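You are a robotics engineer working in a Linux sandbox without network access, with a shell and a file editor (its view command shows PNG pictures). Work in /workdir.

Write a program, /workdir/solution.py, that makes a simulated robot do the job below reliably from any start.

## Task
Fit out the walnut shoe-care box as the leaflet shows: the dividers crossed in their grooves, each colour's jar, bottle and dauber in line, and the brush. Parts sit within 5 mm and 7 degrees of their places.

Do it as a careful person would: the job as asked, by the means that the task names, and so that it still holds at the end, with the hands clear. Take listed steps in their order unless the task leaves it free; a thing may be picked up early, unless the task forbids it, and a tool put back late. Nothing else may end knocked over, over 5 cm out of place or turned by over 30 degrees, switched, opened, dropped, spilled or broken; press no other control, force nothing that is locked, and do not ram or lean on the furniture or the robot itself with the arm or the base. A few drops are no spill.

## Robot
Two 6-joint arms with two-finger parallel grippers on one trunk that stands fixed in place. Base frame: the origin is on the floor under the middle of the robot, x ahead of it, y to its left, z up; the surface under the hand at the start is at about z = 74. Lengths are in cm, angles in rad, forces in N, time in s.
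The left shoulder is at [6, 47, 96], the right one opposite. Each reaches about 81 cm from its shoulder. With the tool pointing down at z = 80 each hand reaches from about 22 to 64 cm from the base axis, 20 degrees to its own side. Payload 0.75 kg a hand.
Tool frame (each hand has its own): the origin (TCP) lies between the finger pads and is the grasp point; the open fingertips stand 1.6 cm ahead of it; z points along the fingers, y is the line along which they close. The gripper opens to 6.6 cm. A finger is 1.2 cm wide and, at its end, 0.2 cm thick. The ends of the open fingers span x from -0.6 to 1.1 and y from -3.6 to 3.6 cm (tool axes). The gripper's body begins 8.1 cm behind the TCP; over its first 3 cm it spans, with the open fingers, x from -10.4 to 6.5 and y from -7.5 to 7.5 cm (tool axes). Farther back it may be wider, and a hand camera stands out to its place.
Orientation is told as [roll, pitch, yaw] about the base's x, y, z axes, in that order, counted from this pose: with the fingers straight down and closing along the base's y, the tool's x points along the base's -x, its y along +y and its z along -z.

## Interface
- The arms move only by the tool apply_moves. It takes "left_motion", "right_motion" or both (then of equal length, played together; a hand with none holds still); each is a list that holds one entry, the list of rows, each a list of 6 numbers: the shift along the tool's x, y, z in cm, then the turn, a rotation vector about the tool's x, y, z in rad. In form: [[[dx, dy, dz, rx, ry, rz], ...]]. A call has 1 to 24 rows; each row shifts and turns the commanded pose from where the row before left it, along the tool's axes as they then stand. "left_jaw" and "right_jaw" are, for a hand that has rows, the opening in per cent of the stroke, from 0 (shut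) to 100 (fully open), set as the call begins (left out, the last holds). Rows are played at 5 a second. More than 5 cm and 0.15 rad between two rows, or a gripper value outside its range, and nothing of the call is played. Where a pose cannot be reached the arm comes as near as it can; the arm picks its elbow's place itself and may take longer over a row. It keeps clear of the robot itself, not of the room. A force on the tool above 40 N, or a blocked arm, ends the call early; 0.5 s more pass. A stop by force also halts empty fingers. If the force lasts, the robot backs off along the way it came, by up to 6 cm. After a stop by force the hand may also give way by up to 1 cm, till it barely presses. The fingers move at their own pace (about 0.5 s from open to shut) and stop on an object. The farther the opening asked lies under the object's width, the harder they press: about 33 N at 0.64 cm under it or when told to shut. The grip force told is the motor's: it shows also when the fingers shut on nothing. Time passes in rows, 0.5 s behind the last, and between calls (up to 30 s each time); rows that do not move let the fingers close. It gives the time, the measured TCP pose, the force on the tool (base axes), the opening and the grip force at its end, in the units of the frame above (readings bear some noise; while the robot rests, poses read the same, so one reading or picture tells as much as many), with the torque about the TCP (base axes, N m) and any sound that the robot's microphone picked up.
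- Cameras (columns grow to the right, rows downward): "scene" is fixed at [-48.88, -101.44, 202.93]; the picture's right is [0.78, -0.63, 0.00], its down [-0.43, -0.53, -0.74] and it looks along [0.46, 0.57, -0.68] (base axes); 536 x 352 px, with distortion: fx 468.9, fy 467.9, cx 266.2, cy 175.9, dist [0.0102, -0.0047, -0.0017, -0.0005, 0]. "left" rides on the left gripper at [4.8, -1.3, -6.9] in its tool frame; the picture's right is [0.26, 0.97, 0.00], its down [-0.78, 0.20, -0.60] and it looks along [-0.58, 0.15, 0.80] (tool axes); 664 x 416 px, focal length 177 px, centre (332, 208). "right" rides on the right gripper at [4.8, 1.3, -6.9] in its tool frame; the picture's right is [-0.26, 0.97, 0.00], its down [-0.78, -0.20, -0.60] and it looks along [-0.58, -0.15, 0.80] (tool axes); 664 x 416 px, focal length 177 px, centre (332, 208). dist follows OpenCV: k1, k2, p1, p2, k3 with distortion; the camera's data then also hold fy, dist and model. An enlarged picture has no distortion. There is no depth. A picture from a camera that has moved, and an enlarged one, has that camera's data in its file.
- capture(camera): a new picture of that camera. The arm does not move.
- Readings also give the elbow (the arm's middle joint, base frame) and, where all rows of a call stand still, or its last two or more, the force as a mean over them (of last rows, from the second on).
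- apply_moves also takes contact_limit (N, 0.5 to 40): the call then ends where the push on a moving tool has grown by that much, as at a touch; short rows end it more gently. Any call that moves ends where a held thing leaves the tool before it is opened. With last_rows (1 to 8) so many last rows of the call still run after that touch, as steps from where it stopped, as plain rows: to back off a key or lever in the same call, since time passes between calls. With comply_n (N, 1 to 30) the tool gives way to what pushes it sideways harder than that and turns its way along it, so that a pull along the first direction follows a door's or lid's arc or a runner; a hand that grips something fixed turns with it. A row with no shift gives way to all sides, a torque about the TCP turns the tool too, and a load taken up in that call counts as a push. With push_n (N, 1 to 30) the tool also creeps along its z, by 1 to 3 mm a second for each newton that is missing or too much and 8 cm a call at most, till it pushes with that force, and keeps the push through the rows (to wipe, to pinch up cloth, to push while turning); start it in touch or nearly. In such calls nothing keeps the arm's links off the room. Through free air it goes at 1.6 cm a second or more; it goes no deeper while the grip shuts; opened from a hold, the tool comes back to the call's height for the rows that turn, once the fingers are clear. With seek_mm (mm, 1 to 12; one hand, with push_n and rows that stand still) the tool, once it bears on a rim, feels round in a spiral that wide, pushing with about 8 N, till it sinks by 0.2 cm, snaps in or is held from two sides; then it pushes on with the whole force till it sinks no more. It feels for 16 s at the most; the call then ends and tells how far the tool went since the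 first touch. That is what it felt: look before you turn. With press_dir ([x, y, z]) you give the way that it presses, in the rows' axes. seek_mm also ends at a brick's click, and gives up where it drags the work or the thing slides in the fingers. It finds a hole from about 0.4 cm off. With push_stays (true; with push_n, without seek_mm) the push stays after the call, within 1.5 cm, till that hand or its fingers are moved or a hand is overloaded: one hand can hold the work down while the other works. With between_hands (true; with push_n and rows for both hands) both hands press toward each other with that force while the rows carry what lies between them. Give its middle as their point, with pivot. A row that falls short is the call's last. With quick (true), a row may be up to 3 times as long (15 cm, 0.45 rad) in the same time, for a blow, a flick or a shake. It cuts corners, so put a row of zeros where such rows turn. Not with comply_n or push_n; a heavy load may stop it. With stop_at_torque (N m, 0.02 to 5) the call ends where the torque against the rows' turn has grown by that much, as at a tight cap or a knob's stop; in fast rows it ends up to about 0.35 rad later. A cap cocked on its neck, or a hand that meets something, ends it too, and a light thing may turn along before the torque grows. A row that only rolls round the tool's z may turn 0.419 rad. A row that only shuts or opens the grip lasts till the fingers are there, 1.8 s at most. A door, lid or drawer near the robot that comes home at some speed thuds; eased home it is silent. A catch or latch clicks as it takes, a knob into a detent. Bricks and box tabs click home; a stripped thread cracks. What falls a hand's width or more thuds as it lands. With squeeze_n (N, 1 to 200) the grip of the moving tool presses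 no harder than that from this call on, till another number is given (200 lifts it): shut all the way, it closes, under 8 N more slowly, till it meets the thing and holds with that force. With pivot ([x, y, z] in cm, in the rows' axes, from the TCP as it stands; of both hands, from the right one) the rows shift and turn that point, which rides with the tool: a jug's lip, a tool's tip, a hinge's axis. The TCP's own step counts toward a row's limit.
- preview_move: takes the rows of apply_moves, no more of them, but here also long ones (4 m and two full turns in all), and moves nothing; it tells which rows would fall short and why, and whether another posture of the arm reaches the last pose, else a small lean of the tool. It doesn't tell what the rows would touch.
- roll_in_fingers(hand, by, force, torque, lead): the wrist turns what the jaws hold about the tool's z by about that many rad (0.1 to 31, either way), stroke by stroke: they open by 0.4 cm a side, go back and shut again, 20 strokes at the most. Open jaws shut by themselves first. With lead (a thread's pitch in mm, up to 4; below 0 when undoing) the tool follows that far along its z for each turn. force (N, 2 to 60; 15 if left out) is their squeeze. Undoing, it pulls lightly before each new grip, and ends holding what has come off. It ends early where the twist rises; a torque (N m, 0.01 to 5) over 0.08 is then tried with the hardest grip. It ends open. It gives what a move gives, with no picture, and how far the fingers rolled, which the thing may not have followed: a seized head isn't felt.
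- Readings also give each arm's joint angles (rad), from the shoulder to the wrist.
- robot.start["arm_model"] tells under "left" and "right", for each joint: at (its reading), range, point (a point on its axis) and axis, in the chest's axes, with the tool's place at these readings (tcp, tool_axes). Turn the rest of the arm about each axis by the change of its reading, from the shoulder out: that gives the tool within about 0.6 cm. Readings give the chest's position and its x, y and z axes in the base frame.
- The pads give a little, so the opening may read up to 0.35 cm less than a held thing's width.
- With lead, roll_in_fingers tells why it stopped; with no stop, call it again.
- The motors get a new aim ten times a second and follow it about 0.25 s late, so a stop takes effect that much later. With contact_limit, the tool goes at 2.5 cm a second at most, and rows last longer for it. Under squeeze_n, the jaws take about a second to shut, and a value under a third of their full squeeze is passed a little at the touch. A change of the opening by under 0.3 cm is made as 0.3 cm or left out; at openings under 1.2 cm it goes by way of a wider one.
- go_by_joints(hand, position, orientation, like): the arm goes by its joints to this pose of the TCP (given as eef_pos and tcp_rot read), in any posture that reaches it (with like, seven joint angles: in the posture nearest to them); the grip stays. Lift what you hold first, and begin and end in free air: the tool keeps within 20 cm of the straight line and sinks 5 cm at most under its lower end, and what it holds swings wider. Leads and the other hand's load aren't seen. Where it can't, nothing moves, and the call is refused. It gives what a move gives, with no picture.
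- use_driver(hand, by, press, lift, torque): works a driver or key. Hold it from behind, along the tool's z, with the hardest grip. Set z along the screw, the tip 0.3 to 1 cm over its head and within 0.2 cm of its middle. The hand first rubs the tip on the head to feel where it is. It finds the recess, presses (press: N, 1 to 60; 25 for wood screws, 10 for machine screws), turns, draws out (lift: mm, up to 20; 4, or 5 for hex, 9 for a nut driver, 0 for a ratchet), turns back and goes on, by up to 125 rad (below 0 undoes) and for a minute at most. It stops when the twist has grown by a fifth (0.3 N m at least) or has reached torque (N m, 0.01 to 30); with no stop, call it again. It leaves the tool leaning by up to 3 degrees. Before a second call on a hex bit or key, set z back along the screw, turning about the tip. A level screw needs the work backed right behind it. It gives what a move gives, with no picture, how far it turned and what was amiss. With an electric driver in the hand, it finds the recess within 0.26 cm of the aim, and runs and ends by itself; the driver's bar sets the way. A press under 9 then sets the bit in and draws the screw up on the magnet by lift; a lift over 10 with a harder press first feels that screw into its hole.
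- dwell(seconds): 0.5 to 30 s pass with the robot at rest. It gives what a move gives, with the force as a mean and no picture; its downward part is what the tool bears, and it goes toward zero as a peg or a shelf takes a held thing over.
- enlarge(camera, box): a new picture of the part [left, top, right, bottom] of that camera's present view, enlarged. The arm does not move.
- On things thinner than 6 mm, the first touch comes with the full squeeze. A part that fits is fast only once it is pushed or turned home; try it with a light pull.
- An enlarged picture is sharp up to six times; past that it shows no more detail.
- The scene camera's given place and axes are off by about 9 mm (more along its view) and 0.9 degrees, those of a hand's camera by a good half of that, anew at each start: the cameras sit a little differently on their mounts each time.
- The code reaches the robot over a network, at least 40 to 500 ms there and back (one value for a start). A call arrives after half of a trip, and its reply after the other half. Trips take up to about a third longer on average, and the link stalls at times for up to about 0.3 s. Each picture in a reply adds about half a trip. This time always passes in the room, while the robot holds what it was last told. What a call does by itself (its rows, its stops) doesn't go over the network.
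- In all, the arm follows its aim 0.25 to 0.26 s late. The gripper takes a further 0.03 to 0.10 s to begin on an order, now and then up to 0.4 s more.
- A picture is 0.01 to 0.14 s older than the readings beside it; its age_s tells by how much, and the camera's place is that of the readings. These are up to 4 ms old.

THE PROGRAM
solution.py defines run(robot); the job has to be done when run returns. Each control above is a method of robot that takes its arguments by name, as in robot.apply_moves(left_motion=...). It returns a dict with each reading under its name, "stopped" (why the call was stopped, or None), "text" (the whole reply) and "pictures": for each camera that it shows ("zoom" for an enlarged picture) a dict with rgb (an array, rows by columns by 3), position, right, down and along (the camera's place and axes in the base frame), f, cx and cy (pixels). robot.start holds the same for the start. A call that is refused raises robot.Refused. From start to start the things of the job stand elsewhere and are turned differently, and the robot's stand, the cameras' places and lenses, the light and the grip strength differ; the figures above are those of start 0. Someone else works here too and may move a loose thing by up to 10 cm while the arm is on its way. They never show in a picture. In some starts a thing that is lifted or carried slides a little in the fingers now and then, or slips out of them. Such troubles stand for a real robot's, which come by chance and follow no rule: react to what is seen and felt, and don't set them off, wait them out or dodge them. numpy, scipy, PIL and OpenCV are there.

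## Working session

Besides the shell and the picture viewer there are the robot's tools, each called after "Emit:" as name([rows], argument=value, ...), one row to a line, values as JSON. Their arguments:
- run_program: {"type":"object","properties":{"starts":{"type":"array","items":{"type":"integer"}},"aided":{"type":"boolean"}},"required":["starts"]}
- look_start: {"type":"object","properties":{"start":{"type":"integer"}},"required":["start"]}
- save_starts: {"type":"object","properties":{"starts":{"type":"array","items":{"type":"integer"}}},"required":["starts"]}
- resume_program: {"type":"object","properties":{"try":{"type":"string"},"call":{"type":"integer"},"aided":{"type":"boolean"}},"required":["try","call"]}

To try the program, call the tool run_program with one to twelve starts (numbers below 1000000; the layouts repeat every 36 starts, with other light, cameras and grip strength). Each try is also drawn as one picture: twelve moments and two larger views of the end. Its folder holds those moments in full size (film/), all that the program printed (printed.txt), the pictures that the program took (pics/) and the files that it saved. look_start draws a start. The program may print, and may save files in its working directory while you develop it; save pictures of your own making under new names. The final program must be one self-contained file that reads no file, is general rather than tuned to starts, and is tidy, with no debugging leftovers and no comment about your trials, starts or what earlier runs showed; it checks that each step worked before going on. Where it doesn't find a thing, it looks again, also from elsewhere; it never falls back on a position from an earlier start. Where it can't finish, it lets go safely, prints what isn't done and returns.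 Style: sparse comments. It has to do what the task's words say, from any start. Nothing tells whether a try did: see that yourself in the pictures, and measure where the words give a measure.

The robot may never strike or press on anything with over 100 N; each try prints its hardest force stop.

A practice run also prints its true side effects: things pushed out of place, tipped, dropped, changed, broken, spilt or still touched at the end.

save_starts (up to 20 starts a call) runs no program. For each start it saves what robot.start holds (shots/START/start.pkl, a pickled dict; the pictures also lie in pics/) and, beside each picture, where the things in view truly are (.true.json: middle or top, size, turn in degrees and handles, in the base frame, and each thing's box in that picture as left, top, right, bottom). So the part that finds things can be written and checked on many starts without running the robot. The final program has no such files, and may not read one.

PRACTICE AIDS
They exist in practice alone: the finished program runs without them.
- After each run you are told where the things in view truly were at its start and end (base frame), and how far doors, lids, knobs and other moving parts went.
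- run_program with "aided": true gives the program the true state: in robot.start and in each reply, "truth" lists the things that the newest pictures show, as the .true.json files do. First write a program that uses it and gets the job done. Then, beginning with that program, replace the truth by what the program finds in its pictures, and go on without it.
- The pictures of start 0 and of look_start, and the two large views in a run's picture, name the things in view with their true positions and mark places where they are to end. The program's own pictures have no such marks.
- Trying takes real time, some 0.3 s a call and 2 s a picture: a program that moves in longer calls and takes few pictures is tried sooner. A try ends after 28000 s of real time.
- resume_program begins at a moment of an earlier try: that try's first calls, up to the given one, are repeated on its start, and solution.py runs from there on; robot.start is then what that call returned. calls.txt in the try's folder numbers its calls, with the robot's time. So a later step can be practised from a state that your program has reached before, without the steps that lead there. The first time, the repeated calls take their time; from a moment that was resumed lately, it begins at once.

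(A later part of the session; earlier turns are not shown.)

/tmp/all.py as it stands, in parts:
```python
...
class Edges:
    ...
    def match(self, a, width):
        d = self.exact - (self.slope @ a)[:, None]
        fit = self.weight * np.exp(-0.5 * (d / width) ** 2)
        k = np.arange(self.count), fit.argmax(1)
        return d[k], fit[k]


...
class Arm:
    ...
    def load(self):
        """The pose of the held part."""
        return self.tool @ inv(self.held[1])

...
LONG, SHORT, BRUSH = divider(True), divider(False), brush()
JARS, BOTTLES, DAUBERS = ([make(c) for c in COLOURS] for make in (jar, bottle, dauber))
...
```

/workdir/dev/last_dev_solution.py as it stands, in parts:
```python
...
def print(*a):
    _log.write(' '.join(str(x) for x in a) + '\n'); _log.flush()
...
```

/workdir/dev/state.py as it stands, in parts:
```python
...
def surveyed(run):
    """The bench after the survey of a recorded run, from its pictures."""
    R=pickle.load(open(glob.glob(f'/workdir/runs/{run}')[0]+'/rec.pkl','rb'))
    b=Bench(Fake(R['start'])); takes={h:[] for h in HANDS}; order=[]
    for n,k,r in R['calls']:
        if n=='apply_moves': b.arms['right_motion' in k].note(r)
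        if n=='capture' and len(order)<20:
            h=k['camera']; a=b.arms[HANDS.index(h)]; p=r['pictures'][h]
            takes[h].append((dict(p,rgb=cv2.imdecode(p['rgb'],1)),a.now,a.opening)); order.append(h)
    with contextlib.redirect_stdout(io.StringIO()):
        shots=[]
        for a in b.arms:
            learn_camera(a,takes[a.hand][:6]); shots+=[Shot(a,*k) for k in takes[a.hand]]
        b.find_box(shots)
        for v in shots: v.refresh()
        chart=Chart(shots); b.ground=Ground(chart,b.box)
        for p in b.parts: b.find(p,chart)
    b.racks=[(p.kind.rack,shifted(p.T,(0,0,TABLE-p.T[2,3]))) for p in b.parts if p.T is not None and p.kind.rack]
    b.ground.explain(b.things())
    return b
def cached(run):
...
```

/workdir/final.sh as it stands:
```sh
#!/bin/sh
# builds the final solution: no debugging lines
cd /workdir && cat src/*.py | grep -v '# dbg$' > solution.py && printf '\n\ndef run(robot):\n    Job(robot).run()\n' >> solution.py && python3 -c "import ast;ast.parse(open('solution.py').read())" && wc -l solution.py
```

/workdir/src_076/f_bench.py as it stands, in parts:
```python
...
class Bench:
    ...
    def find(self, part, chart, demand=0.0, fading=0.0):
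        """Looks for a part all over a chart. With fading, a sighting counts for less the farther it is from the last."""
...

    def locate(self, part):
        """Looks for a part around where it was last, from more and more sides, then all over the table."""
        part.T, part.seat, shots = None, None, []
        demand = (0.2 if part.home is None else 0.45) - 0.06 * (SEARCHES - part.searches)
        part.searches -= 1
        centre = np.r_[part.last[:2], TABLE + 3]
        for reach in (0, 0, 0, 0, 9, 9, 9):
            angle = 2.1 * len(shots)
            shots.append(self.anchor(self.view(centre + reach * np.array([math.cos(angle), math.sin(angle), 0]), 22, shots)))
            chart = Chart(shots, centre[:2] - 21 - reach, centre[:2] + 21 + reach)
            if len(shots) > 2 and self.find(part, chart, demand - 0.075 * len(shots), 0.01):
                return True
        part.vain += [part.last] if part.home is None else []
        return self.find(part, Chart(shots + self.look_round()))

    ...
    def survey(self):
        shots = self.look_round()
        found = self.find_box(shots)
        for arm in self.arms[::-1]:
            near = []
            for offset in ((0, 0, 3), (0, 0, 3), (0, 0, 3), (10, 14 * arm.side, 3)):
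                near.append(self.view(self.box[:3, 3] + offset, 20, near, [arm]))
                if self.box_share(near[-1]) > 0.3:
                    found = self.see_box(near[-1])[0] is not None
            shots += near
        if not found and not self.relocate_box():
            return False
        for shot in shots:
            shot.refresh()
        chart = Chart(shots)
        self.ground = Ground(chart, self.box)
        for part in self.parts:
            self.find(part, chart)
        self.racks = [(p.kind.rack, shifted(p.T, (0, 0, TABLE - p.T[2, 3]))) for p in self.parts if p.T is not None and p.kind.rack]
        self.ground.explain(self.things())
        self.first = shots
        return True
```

```bash
cd /workdir && cat > dev/t115.py <<'E'
import glob,re,pickle,numpy as np,os,collections
full={'jar':'polish jar','bottle':'tint bottle'}
good=collections.defaultdict(list); n=0
for f in sorted(glob.glob('/workdir/runs/0[3-7]*/log.txt')):
    d=os.path.dirname(f)
    L=[m for m in (re.match(r'\s+find (\w+ ?\w*) 1 ([\d.-]+) 0 \[(.*)\]',l) for l in open(f)) if m][:17]
    if len(L)<17 or not os.path.exists(d+'/rec.pkl'): continue
    st=int(d.split('start')[1]); T=pickle.load(open(f'/workdir/shots/{st%36}/start.pkl','rb')) if 0 else None
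    R=pickle.load(open(d+'/rec.pkl','rb')); tr={}
    for r in [R['start']]+[c[2] for c in R['calls'][:50]]:
        for t in r.get('truth',[]): tr.setdefault((t['name'],tuple(np.round(t['centre'][:2]))),t)
    if not tr: continue
    n+=1
    for m in L:
        name=m[1].strip(); p=np.array([float(x) for x in m[3].split()[:2]]); w=name.split()
        tn=' '.join(w[:-1]+[full.get(w[-1],w[-1])])
        C=[t['centre'][:2] for (k,_),t in tr.items() if k==tn or name=='brush' and 'brush' in k]
        if not C: continue
        e=min(np.linalg.norm(p-c) for c in C)
        if e>2.5: print(os.path.basename(d),name,m[2],p,'true',C[0])
        else: good[name].append(float(m[2]))
print(n)
for k,v in good.items(): print(k,len(v),np.percentile(v,[0,5,50]).round(2))
E
python3 dev/t115.py; grep -n "class Ground" -A50 src/e_world.py; grep -n "class Chart" -A62 src/e_world.py; sed -n 520,593p runs/077_start3243/log.txt | grep -v "box fit\|\[call" | cut -c1-120
```

```text
031_start1005 long divider 1.05 [ 35.28 -18.32] true [27.2, 4.0]
040_start2062 short divider 0.78 [ 39.28 -21.68] true [39.2, -33.8]
040_start2062 short divider 0.78 [ 39.28 -21.69] true [39.2, -33.8]
040_start2062 short divider 0.77 [ 39.28 -21.67] true [39.2, -33.8]
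041_start2062 short divider 1.07 [37.54 -9.55] true [39.2, -33.8]
041_start2062 short divider 1.08 [37.56 -9.71] true [39.2, -33.8]
041_start2062 short divider 1.07 [37.53 -9.47] true [39.2, -33.8]
042_start2062 short divider 1.09 [37.58 -9.7 ] true [39.2, -33.8]
042_start2062 short divider 1.08 [37.55 -9.51] true [39.2, -33.8]
042_start2062 short divider 1.08 [37.57 -9.62] true [39.2, -33.8]
043_start2062 short divider 1.1 [37.58 -9.76] true [39.2, -33.8]
043_start2062 short divider 1.09 [37.58 -9.76] true [39.2, -33.8]
043_start2062 short divider 1.1 [37.58 -9.8 ] true [39.2, -33.8]
044_start2229 red dauber 0.0 [63.65 55.1 ] true [41.0, -26.5]
046_start2307 black dauber 1.36 [24.61 13.03] true [58.1, -32.1]
054_start2411 short divider 0.79 [ 25.55 -56.88] true [37.8, -30.5]
054_start2411 short divider 0.8 [ 25.55 -56.9 ] true [37.8, -30.5]
054_start2411 short divider 0.8 [ 25.55 -56.89] true [37.8, -30.5]
070_start3233 long divider 0.9 [44.48  4.48] true [50.4, 4.5]
070_start3233 short divider 0.76 [ 61.48 -29.27] true [50.3, -1.2]
070_start3233 short divider 0.76 [ 61.48 -29.27] true [50.3, -1.2]
070_start3233 short divider 0.76 [ 61.48 -29.27] true [50.3, -1.2]
070_start3233 black jar 0.0 [21.92 21.83] true [47.4, 13.2]
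070_start3233 brown jar 0.0 [41.31 56.51] true [47.6, 7.3]
070_start3233 blue jar 0.0 [63.31 15.73] true [47.7, -4.4]
071_start2471 red dauber 0.0 [ 48.25 -47.23] true [55.5, -29.1]
077_start3243 black dauber 1.33 [24.57 11.64] true [58.1, -32.1]
166
short divider 480 [1.14 1.47 1.63]
black bottle 166 [1.46 1.61 1.77]
brown bottle 166 [1.48 1.55 1.71]
red bottle 166 [1.45 1.59 1.75]
blue bottle 166 [1.5  1.59 1.79]
black jar 165 [1.53 1.58 1.69]
brown jar 165 [1.51 1.64 1.74]
red jar 166 [1.5  1.56 1.67]
blue jar 165 [1.59 1.65 1.77]
black dauber 164 [1.24 1.33 1.47]
brown dauber 166 [1.03 1.14 1.35]
red dauber 164 [0.97 1.06 1.29]
long divider 164 [0.9  1.41 1.66]
blue dauber 30 [1.13 1.28 1.49]
brush 5 [1.82 1.82 1.96]
294:class Ground:
295-    """The bare table, and how high the unknown things on it can be: no view passes through them."""
296-
297-    def __init__(self, chart, box):
298-        self.floor, self.cell, self.front = chart.floor, chart.cell, None
299-        self.bare = cv2.distanceTransform((chart.map("table", 0) > 0.6).astype(np.uint8), cv2.DIST_L2, 3) * self.cell
300-        self.relief, solid = np.zeros(self.bare.shape, np.float32), self.floor[..., 0] > box[0, 3] - 18
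301-        for z in np.arange(0, 17, 1.6):
302-            solid &= sum((weight > 0.1) * likeness ** 2 for likeness, weight in chart.layers("table", z)) < 0.7
303-            self.relief[solid] = z + 1.6
304-        self.relief = cv2.morphologyEx(self.relief, cv2.MORPH_OPEN, np.ones((9, 9)))
305-        leaflet = (self.floor[..., 0] - box[0, 3] - 19) / 0.55
306-        self.relief = np.clip(np.maximum(self.relief, leaflet), 0, 28).astype(np.float32)
307-
308-    def explain(self, things):
309-        self.front = min(T[0, 3] for _, T in things)
310-        for shape, T in things:
311-            X = carry(inv(T), self.floor)
312-            beyond = (np.abs(X - shape.centre)[..., :2] - shape.extent[:2]).max(-1)
313-            self.relief[beyond < 2.5] = 0
314-            self.bare = np.minimum(self.bare, beyond - 1)
315-        self.relief = cv2.dilate(self.relief, np.ones((7, 7)))
316-
317-    def cells(self, X):
318-        return tuple(np.clip(np.rint((X[:, :2] - self.floor[0, 0, :2]) / self.cell), 0, np.array(self.bare.shape) - 1).astype(int).T)
319-
320-    def bears(self, poses, balls):
321-        """Tells for each pose whether bare table lies under the balls, no nearer to its edge than the parts stood."""
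322-        X = carry(poses, balls[:, :3])
323-        bare = self.bare[self.cells(X.reshape(-1, 3))].reshape(len(poses), -1)
324-        return ((bare > 0.7 * balls[:, 3]) & (X[..., 0] > self.front - 1)).all(1)
325-
326-    def height(self, X):
327-        return self.relief[self.cells(X)]
230:class Chart:
231-    """Several views, laid over level planes, in which parts are sought by their probes."""
232-
233-    def __init__(self, views, low=(18, -62), high=(86, 62), cell=0.3):
234-        self.views, self.cell = views, cell
235-        xs, ys = (np.arange(a, b, cell) for a, b in zip(low, high))
236-        self.floor = np.stack(np.meshgrid(xs, ys, [TABLE], indexing="ij"), -1)[:, :, 0].astype(np.float32)
237-        self.steep, self.maps = [np.uint8(view.free * np.maximum(-view.rays()[..., 2], 0) ** 3) for view in views], {}
238-
239-    def lay(self, view, image, z):
240-        """A view's image, laid over the level z."""
241-        plane = np.array([(0, self.cell, 0), (self.cell, 0, 0), self.floor[0, 0] + z * UP - view.eye]).T
242-        lens = np.array([(view.f, 0, view.centre[0]), (0, view.f, view.centre[1]), (0, 0, 1)])
243-        flags = cv2.INTER_LINEAR | cv2.WARP_INVERSE_MAP
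244-        return cv2.warpPerspective(image, lens @ view.camera[:3, :3].T @ plane, self.floor.shape[1::-1], flags=flags) / np.float32(255)
245-
246-    def layers(self, material, z):
247-        """From each view, the material's likeness over the level z, and the weight that it has there."""
248-        for view, steep in zip(self.views, self.steep):
249-            over = view.eye[2] - TABLE - z
250-            if over > 2:
251-                yield self.lay(view, view.likeness(material), z), self.lay(view, steep, z) * np.float32(900 / over ** 2)
252-
253-    def map(self, material, z):
254-        z = round(z * 2.5) / 2.5
255-        if (material, z) not in self.maps:
256-            total, weights = np.zeros(self.floor.shape[:2], np.float32), 0.03
257-            for likeness, weight in self.layers(material, z):
258-                total, weights = total + likeness * weight, weights + weight
259-            self.maps[material, z] = total / weights
260-        return self.maps[material, z]
261-
262-    def rate(self, probes, T):
263-        total = 0.0
264-        for material, weight, points in probes:
265-            for x, y, z in carry(T, points) - self.floor[0, 0]:
266-                i, j = np.clip(np.rint([x / self.cell, y / self.cell]), 0, np.array(self.floor.shape[:2]) - 1).astype(int)
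267-                total += weight / len(points) * self.map(material, max(z, 0))[i, j] if z > -0.4 else 0
268-        return total
269-
270-    def peaks(self, probes, rest, yaws, count, allowed=True):
271-        """The likeliest poses of a thing that rests as given, turned by any of the yaws."""
272-        best, which = np.full(self.floor.shape[:2], -9, np.float32), np.zeros(self.floor.shape[:2])
273-        rows, cols = best.shape
274-        for yaw in yaws:
275-            score = np.zeros_like(best)
276-            for material, weight, points in probes:
277-                for x, y, z in carry(planar(0, 0, 0, yaw) @ rest, points):
278-                    i, j = round(x / self.cell), round(y / self.cell)
279-                    if z > 0 and abs(i) < rows and abs(j) < cols:
280-                        part = self.map(material, z)[max(i, 0):rows + min(i, 0), max(j, 0):cols + min(j, 0)]
281-                        score[max(-i, 0):rows + min(-i, 0), max(-j, 0):cols + min(-j, 0)] += np.float32(weight / len(points)) * part
282-            which[score > best] = yaw
283-            best = np.maximum(best, score)
284-        best = np.where(allowed, best, np.float32(-9))
285-        cv2.rectangle(best, (0, 0), (cols - 1, rows - 1), -9, int(6 / self.cell))
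286-        found = []
287-        for _ in range(count):
288-            i, j = np.unravel_index(best.argmax(), best.shape)
289-            found.append((float(best[i, j]), planar(*self.floor[i, j], which[i, j]) @ rest))
290-            cv2.circle(best, (int(j), int(i)), int(2 / self.cell), -9, -1)
291-        return found
292-
   find black dauber 13 1.18 0 [ 57.97 -32.14  79.67   0.     0.     1.  ]
  pick black dauber right lean -56 cost 5.8  
  confirm black dauber right score 0.38 off [ 0.03 -0.07 -0.1   0.    0.    0.  ]
   down [-0.033 -0.055 -0.092 -0.003  0.    -0.004]
   opening 2.02 [ 0.006 -0.066 -0.022 -0.002 -0.001 -0.004]
   lifted [0.33, 0.36] 75 [ 0.218 -0.034 -0.002  0.001 -0.006  0.001]
   held [0.47, 0.47] 72 [ 0.195  0.     0.    -0.001 -0.008 -0.001]
   watched [0.62, 0.61] 75 [ 0.035  0.    -0.047 -0.     0.011 -0.   ]
   hover [ 0.125 -0.145  0.185  0.    -0.003 -0.002]
   work 3.7 2.8 left 3.08 [ 0.056  0.017 -3.076  0.003  0.003 -0.002]
   work 2.8 2.3 left 1.85 [ 0.133  0.132 -1.861  0.011 -0.007 -0.003]
   work 2.3 -0.3 left -0.07 [-0.029  0.054  0.069  0.001  0.003  0.002]
  placed black dauber [ 0.05 -0.14 -0.16 -0.02  0.   -0.  ]
  inspect black dauber 0.62 [0.111 0.004]
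  inspect brown dauber 0.67 [0.109 0.011]
  inspect red dauber 0.64 [0.082 0.005]
  inspect blue dauber 0.66 [0.081 0.005]
  pick brush right lean 0 cost 1.3  
  confirm brush right score 0.67 off [ 0.05 -0.04 -0.01  0.    0.    0.  ]
   down [-0.001 -0.063 -0.156 -0.001 -0.002 -0.001]
   opening 3.92 [-0.03  -0.152 -0.195 -0.006 -0.003 -0.003]
   lifted [0.48, 0.48] 88 [ 0.019 -0.047 -0.003  0.007 -0.001  0.006]
   held [0.48, 0.48] 87 [ 0.029 -0.026 -0.053  0.006 -0.006  0.007]
   down [-0.172 -0.087 -0.031 -0.003  0.001  0.003]
  placed brush [ 0.08 -0.01  0.08 -0.02  0.02 -0.01]
  inspect black bottle 0.51 [0.138 0.039]
  inspect brown bottle 0.57 [0.139 0.014]
  inspect red bottle 0.6 [0.284 0.011]
  inspect blue bottle 0.67 [0.17  0.012]
  inspect black jar 0.46 [0.121 0.033]
  inspect brown jar 0.49 [0.172 0.027]
  inspect red jar 0.56 [0.384 0.006]
  inspect blue jar 0.64 [0.324 0.014]
  inspect black dauber 0.62 [0.15  0.009]
  inspect brown dauber 0.62 [0.059 0.015]
  inspect red dauber 0.63 [0.086 0.013]
  inspect blue dauber 0.65 [0.171 0.006]
  inspect brush 0.58 [0.123 0.013]
The box is fitted out.
```

```bash
cd /workdir && grep -E "Recover|fitted|Not in" runs/046_start2307/log.txt; cat runs/076_start3251/printed.txt; ls runs/076_start3251/pics | head -8; python3 - <<'E'
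import glob,json,numpy as np
for f in sorted(glob.glob('/workdir/runs/076_start3251/pics/*.json'))[84:135]:
    j=json.load(open(f)); print(f.split('/')[-1][:-5],np.round(j['position'],0),end='; ')
E
```

```text
Not in place: black jar, brown jar, red jar, blue jar, black bottle, brown bottle, red bottle, blue bottle, black dauber, brown dauber, red dauber, blue dauber, brush
Recovering: the red dauber isn't where it was.
The box is fitted out.
000_left.json
000_left.png
000_right.json
000_right.png
000_scene.json
000_scene.png
004_left.json
004_left.png
411_left [45. 18. 96.]; 413_left [39. 15. 97.]; 415_left [ 42.   6. 100.]; 419_right [ 52. -21.  93.]; 429_right [ 52. -21.  93.]; 433_right [46. -6. 94.]; 441_left [48. 18. 97.]; 442_right [46. -6. 94.]; 453_right [46. -6. 93.]; 456_left [46.  4. 93.]; 463_left [46.  4. 93.]; 467_left [45. 15. 94.]; 475_right [54. -5. 96.]; 476_left [45. 15. 94.]; 488_left [45. 15. 93.]; 491_right [ 47. -25.  96.]; 497_right [ 47. -25.  96.]; 502_left [51. 26. 93.]; 503_right [52.  6. 98.]; 510_left [51. 26. 94.]; 511_right [52.  6. 99.]; 520_left [51. 26. 94.]; 521_right [52.  6. 99.]; 533_right [52.  6. 99.]; 537_right [ 45. -22.  97.]; 539_right [ 43. -22. 106.]; 541_right [ 37. -35. 101.]; 543_right [ 33. -24. 103.]; 545_right [38. -6. 99.]; 547_right [ 50. -21.  98.]; 554_right [ 50. -21.  98.]; 559_left [48. 21. 92.]; 560_right [54.  3. 99.]; 571_right [54.  2. 99.]; 576_right [ 47. -21.  93.]; 582_right [ 48. -20.  93.]; 586_right [46. -6. 94.]; 596_right [46. -6. 94.]; 598_right [45. -5. 96.]; 600_right [34.  4. 91.]; 603_right [ 46. -14.  91.]; 610_right [ 46. -14.  91.]; 614_right [40. -5. 93.]; 622_right [40. -6. 93.]; 626_right [37. -5. 90.]; 633_right [39. -6. 90.]; 635_right [35. -4. 94.]; 637_right [33.  5. 96.]; 641_right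 [ 48. -15. 100.]; 643_right [ 42. -21.  96.]; 645_right [ 35. -16. 102.]; 
```

```bash
cd /workdir && cat > dev/t116.py <<'E'
import sys,cv2,glob,numpy as np
ims=[]
for k in sys.argv[2:]:
    f=glob.glob(f'/workdir/runs/{sys.argv[1]}/pics/{int(k):03d}_*.png')[0]
    im=np.clip(255*(cv2.imread(f)[:330,60:604]/255.)**.75,0,255).astype(np.uint8); cv2.putText(im,f.split('/')[-1][:-4],(5,20),0,.7,(0,255,255),2); ims.append(im)
ims+=[ims[0]*0]*(-len(ims)%3)
cv2.imwrite('/workdir/view/a.png',np.vstack([np.hstack(ims[i:i+3]) for i in range(0,len(ims),3)]))
E
python3 dev/t116.py 076_start3251 491 537 539 545 547 554;  python3 - <<'E'
import glob,json,numpy as np
for f in sorted(glob.glob('/workdir/runs/076_start3240/pics/*.json'))[28:75]:
    j=json.load(open(f)); print(f.split('/')[-1][:-5],np.round(j['position'],0),end='; ')
E
```

```text
097_right [ 36.  -3. 101.]; 100_right [ 27. -31.  90.]; 108_right [ 27. -31.  90.]; 112_right [ 41. -11.  91.]; 122_right [ 41. -11.  92.]; 124_right [ 26. -35.  90.]; 131_right [ 26. -36.  90.]; 137_right [44. -7. 91.]; 145_left [48. 15. 97.]; 146_right [44. -7. 92.]; 151_left [48. 15. 97.]; 152_right [42. -8. 92.]; 159_left [48. 15. 97.]; 160_right [42. -8. 91.]; 165_left [48. 15. 97.]; 166_right [42. -8. 92.]; 178_right [42. -2. 91.]; 187_left [47. 21. 97.]; 188_right [42. -2. 92.]; 197_left [47. 21. 97.]; 198_right [42. -2. 92.]; 204_left [53. 15. 93.]; 205_right [40. -2. 92.]; 211_left [53. 14. 93.]; 212_right [40. -2. 92.]; 225_right [40. -8. 91.]; 233_left [49. 11. 93.]; 234_right [39. -8. 92.]; 244_right [39. -8. 91.]; 250_right [ 26. -40.  90.]; 257_right [ 26. -40.  90.]; 263_right [44. -1. 91.]; 269_left [47. 21. 97.]; 270_right [44. -2. 92.]; 276_left [47. 21. 96.]; 277_right [43. -2. 91.]; 286_left [47. 21. 97.]; 287_right [43.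 -2. 91.]; 292_left [47. 21. 96.]; 293_right [42. -2. 92.]; 304_right [42. -2. 91.]; 309_right [ 34.  -9. 100.]; 311_right [ 36.  -4. 100.]; 314_left [40.  6. 86.]; 324_left [39.  6. 86.]; 328_left [34. -7. 89.]; 335_left [34. -8. 90.]; 
```

View /workdir/view/a.png

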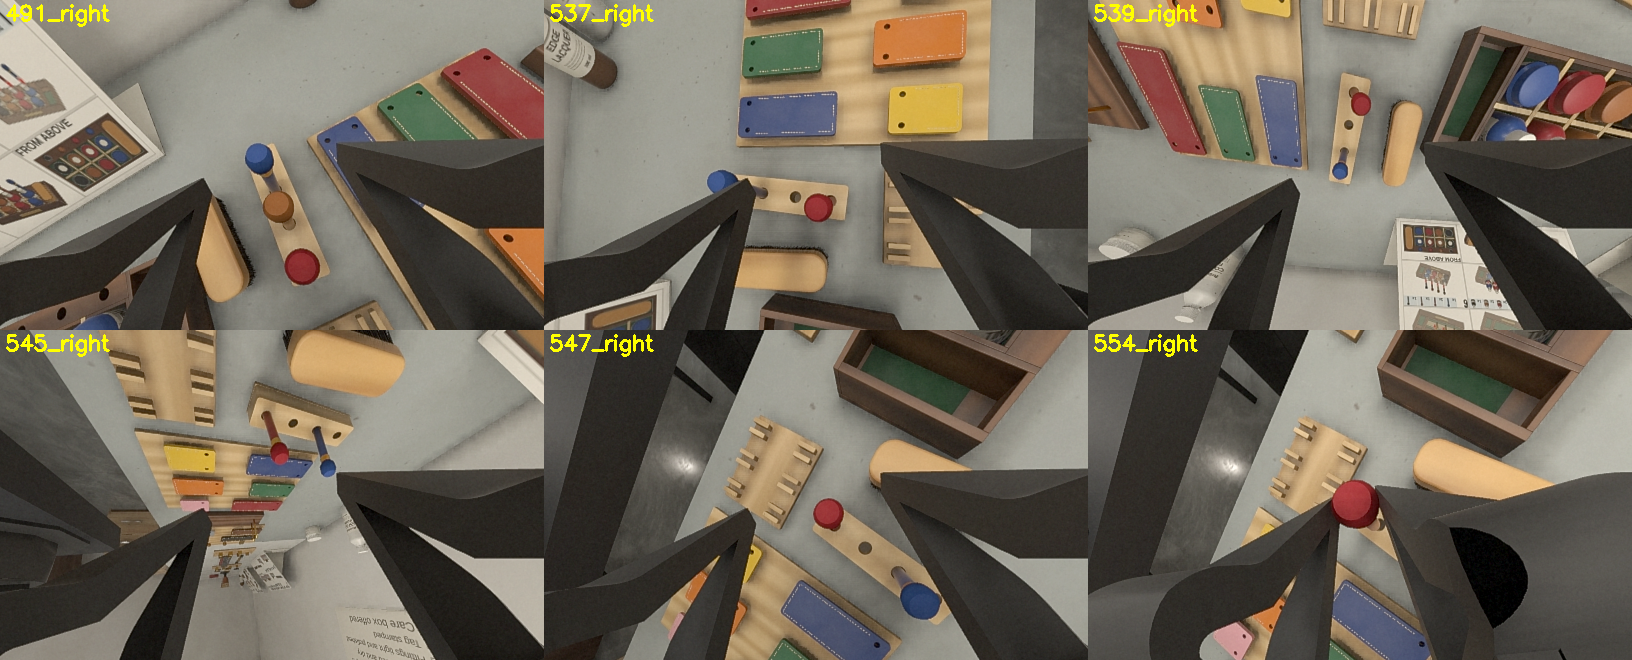

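```bash
cd /workdir && python3 - <<'E'
p='src/f_bench.py'; s=open(p).read()
old='''            self.find(part, chart)
        self.racks = ['''
new='''            self.find(part, chart)
        for kinds in ([SHORT], DAUBERS):
            self.muster([part for part in self.parts if part.kind in kinds], chart)
        self.racks = ['''
assert old in s; s=s.replace(old,new)
old='''    def locate(self, part):'''
new='''    def muster(self, parts, chart):
        """Parts that share a rack stand together: one that seems to stand apart is sought again beside the others."""
        places, weights = np.array([part.last for part in parts]), [0.1 if part.T is None else 1 for part in parts]
        near = np.linalg.norm(places[:, None] - places, axis=2) < 14
        together = near[(near @ weights).argmax()]
        for part in itertools.compress(parts, ~together):
            part.T, part.home, part.last = None, None, places[together].mean(0)
            self.find(part, chart, -0.1, 0.02)

    def locate(self, part):'''
s=s.replace(old,new); open(p,'w').write(s)
p='dev/state.py'; s=open(p).read()
s=s.replace("        for p in b.parts: b.find(p,chart)\n","        for p in b.parts: b.find(p,chart)\n        for kinds in ([SHORT], DAUBERS): b.muster([p for p in b.parts if p.kind in kinds], chart)\n        b.first=shots; b.chart0=chart\n"); open(p,'w').write(s)
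E
cat > dev/t117.py <<'E'
from state import *
for run in sys.argv[1:]:
    b=surveyed(run); print(run,[(p.kind.name[:5],p.T is not None,p.last[:2].round(0).tolist()) for p in b.parts if p.kind in DAUBERS or p.kind is SHORT],round(b.ground.front,1),flush=True)
E
cd dev; python3 t117.py 077_start3243 046_start2307 071_start2471 044_start2229 054_start2411 043_start2062 031_start1005; cd ..; grep -h -B1 -A0 "^  pick" runs/0[5-7]*/log.txt | grep -E "find .* (dauber|jar|bottle) 13" | awk '{print $2,$3,$5,$7,$8,$9,$10,$11,$12,$13,$14}' | sort -k3 -n | head -30
```

```text
077_start3243 [('short', True, [35.0, -27.0]), ('short', True, [35.0, -31.0]), ('short', True, [35.0, -35.0]), ('black', True, [58.0, -32.0]), ('brown', True, [50.0, -32.0]), ('red d', True, [46.0, -33.0]), ('blue ', True, [54.0, -32.0])] 31.3
046_start2307 [('short', True, [35.0, -27.0]), ('short', True, [35.0, -31.0]), ('short', True, [35.0, -36.0]), ('black', True, [58.0, -32.0]), ('brown', True, [50.0, -33.0]), ('red d', True, [46.0, -33.0]), ('blue ', True, [54.0, -32.0])] 31.3
071_start2471 [('short', True, [43.0, -18.0]), ('short', True, [43.0, -22.0]), ('short', True, [43.0, -27.0]), ('black', True, [68.0, -28.0]), ('brown', True, [60.0, -29.0]), ('red d', False, [64.0, -28.0]), ('blue ', True, [64.0, -28.0])] 36.7
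044_start2229 [('short', True, [29.0, -15.0]), ('short', True, [30.0, -23.0]), ('short', True, [29.0, -19.0]), ('black', True, [54.0, -26.0]), ('brown', False, [46.0, -27.0]), ('red d', False, [41.0, -27.0]), ('blue ', True, [50.0, -27.0])] 26.3
054_start2411 [('short', True, [38.0, -39.0]), ('short', True, [38.0, -30.0]), ('short', True, [38.0, -35.0]), ('black', True, [65.0, -39.0]), ('brown', True, [57.0, -36.0]), ('red d', True, [53.0, -35.0]), ('blue ', True, [61.0, -38.0])] 28.4
043_start2062 [('short', False, [40.0, -38.0]), ('short', False, [40.0, -38.0]), ('short', False, [40.0, -38.0]), ('black', True, [65.0, -44.0]), ('brown', True, [57.0, -44.0]), ('red d', True, [53.0, -44.0]), ('blue ', True, [61.0, -44.0])] 35.8
031_start1005 [('short', True, [29.0, -15.0]), ('short', True, [29.0, -19.0]), ('short', True, [30.0, -23.0]), ('black', True, [54.0, -26.0]), ('brown', True, [46.0, -27.0]), ('red d', True, [42.0, -27.0]), ('blue ', True, [50.0, -27.0])] 26.3
blue jar 0.0 [ 49.57 -53.65 75.42 -1. 0. 0.01] 
blue jar 0.0 [ 56.23 -53.79 76.71 -1. -0. -0.01] 
blue jar 0.4 [ 55.78 -53.6 75.62 -0.81 -0.03 0.59] 
black dauber 0.82 [44.19 42.65 75.67 -1. 0. -0.03]  
black dauber 0.85 [47.97 42.6 75.52 -1. 0. 0.01]  
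black dauber 0.92 [41.91 42.59 75.57 -1. -0. -0. ] 
black dauber 1.18 [ 57.97 -32.14 79.67 0. 0. 1. ]
red jar 1.56 [62.8 -5.34 76.47 0. 0. 1. ] 
brown bottle 1.64 [66.29 10.48 78.14 0. 0. 1. ] 
brown jar 1.83 [35.78 22.48 76.63 0. 0. 1. ] 
brown jar 1.86 [37.15 31.07 76.57 0. 0. 1. ] 
```

```bash
cd /workdir && ./final.sh && python3 dev/lint.py; wc -l solution.py; cp solution.py final_078.py; rm -rf src_078; cp -r src src_078; diff -r src_076 src
```

```text
2210 solution.py
defined once only: []
attrs never read: set()
longest line 147
2210 solution.py
diff -r src_076/b_shapes.py src/b_shapes.py
188,189c188,189
<     s.lathe([(0, 0), (2.1, 0), (2.3, 0.25), (2.3, 3.35), (2.05, 3.7), (2.05, 5.3), (0, 5.3)],
<             [colour + " labelled"] * 3 + [colour] * 3)
---
>     s.lathe([(0, 0), (2.1, 0), (2.35, 0.35), (2.35, 3.4), (2.09, 3.9), (2.09, 5.2), (2.03, 5.3), (0, 5.3)],
>             [colour + " labelled"] * 3 + [colour] * 4)
diff -r src_076/f_bench.py src/f_bench.py
291a292,300
>     def muster(self, parts, chart):
>         """Parts that share a rack stand together: one that seems to stand apart is sought again beside the others."""
>         places, weights = np.array([part.last for part in parts]), [0.1 if part.T is None else 1 for part in parts]
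>         near = np.linalg.norm(places[:, None] - places, axis=2) < 14
>         together = near[(near @ weights).argmax()]
>         for part in itertools.compress(parts, ~together):
>             part.T, part.home, part.last = None, None, places[together].mean(0)
>             self.find(part, chart, -0.1, 0.02)
> 
358a368,369
>         for kinds in ([SHORT], DAUBERS):
>             self.muster([part for part in self.parts if part.kind in kinds], chart)
```

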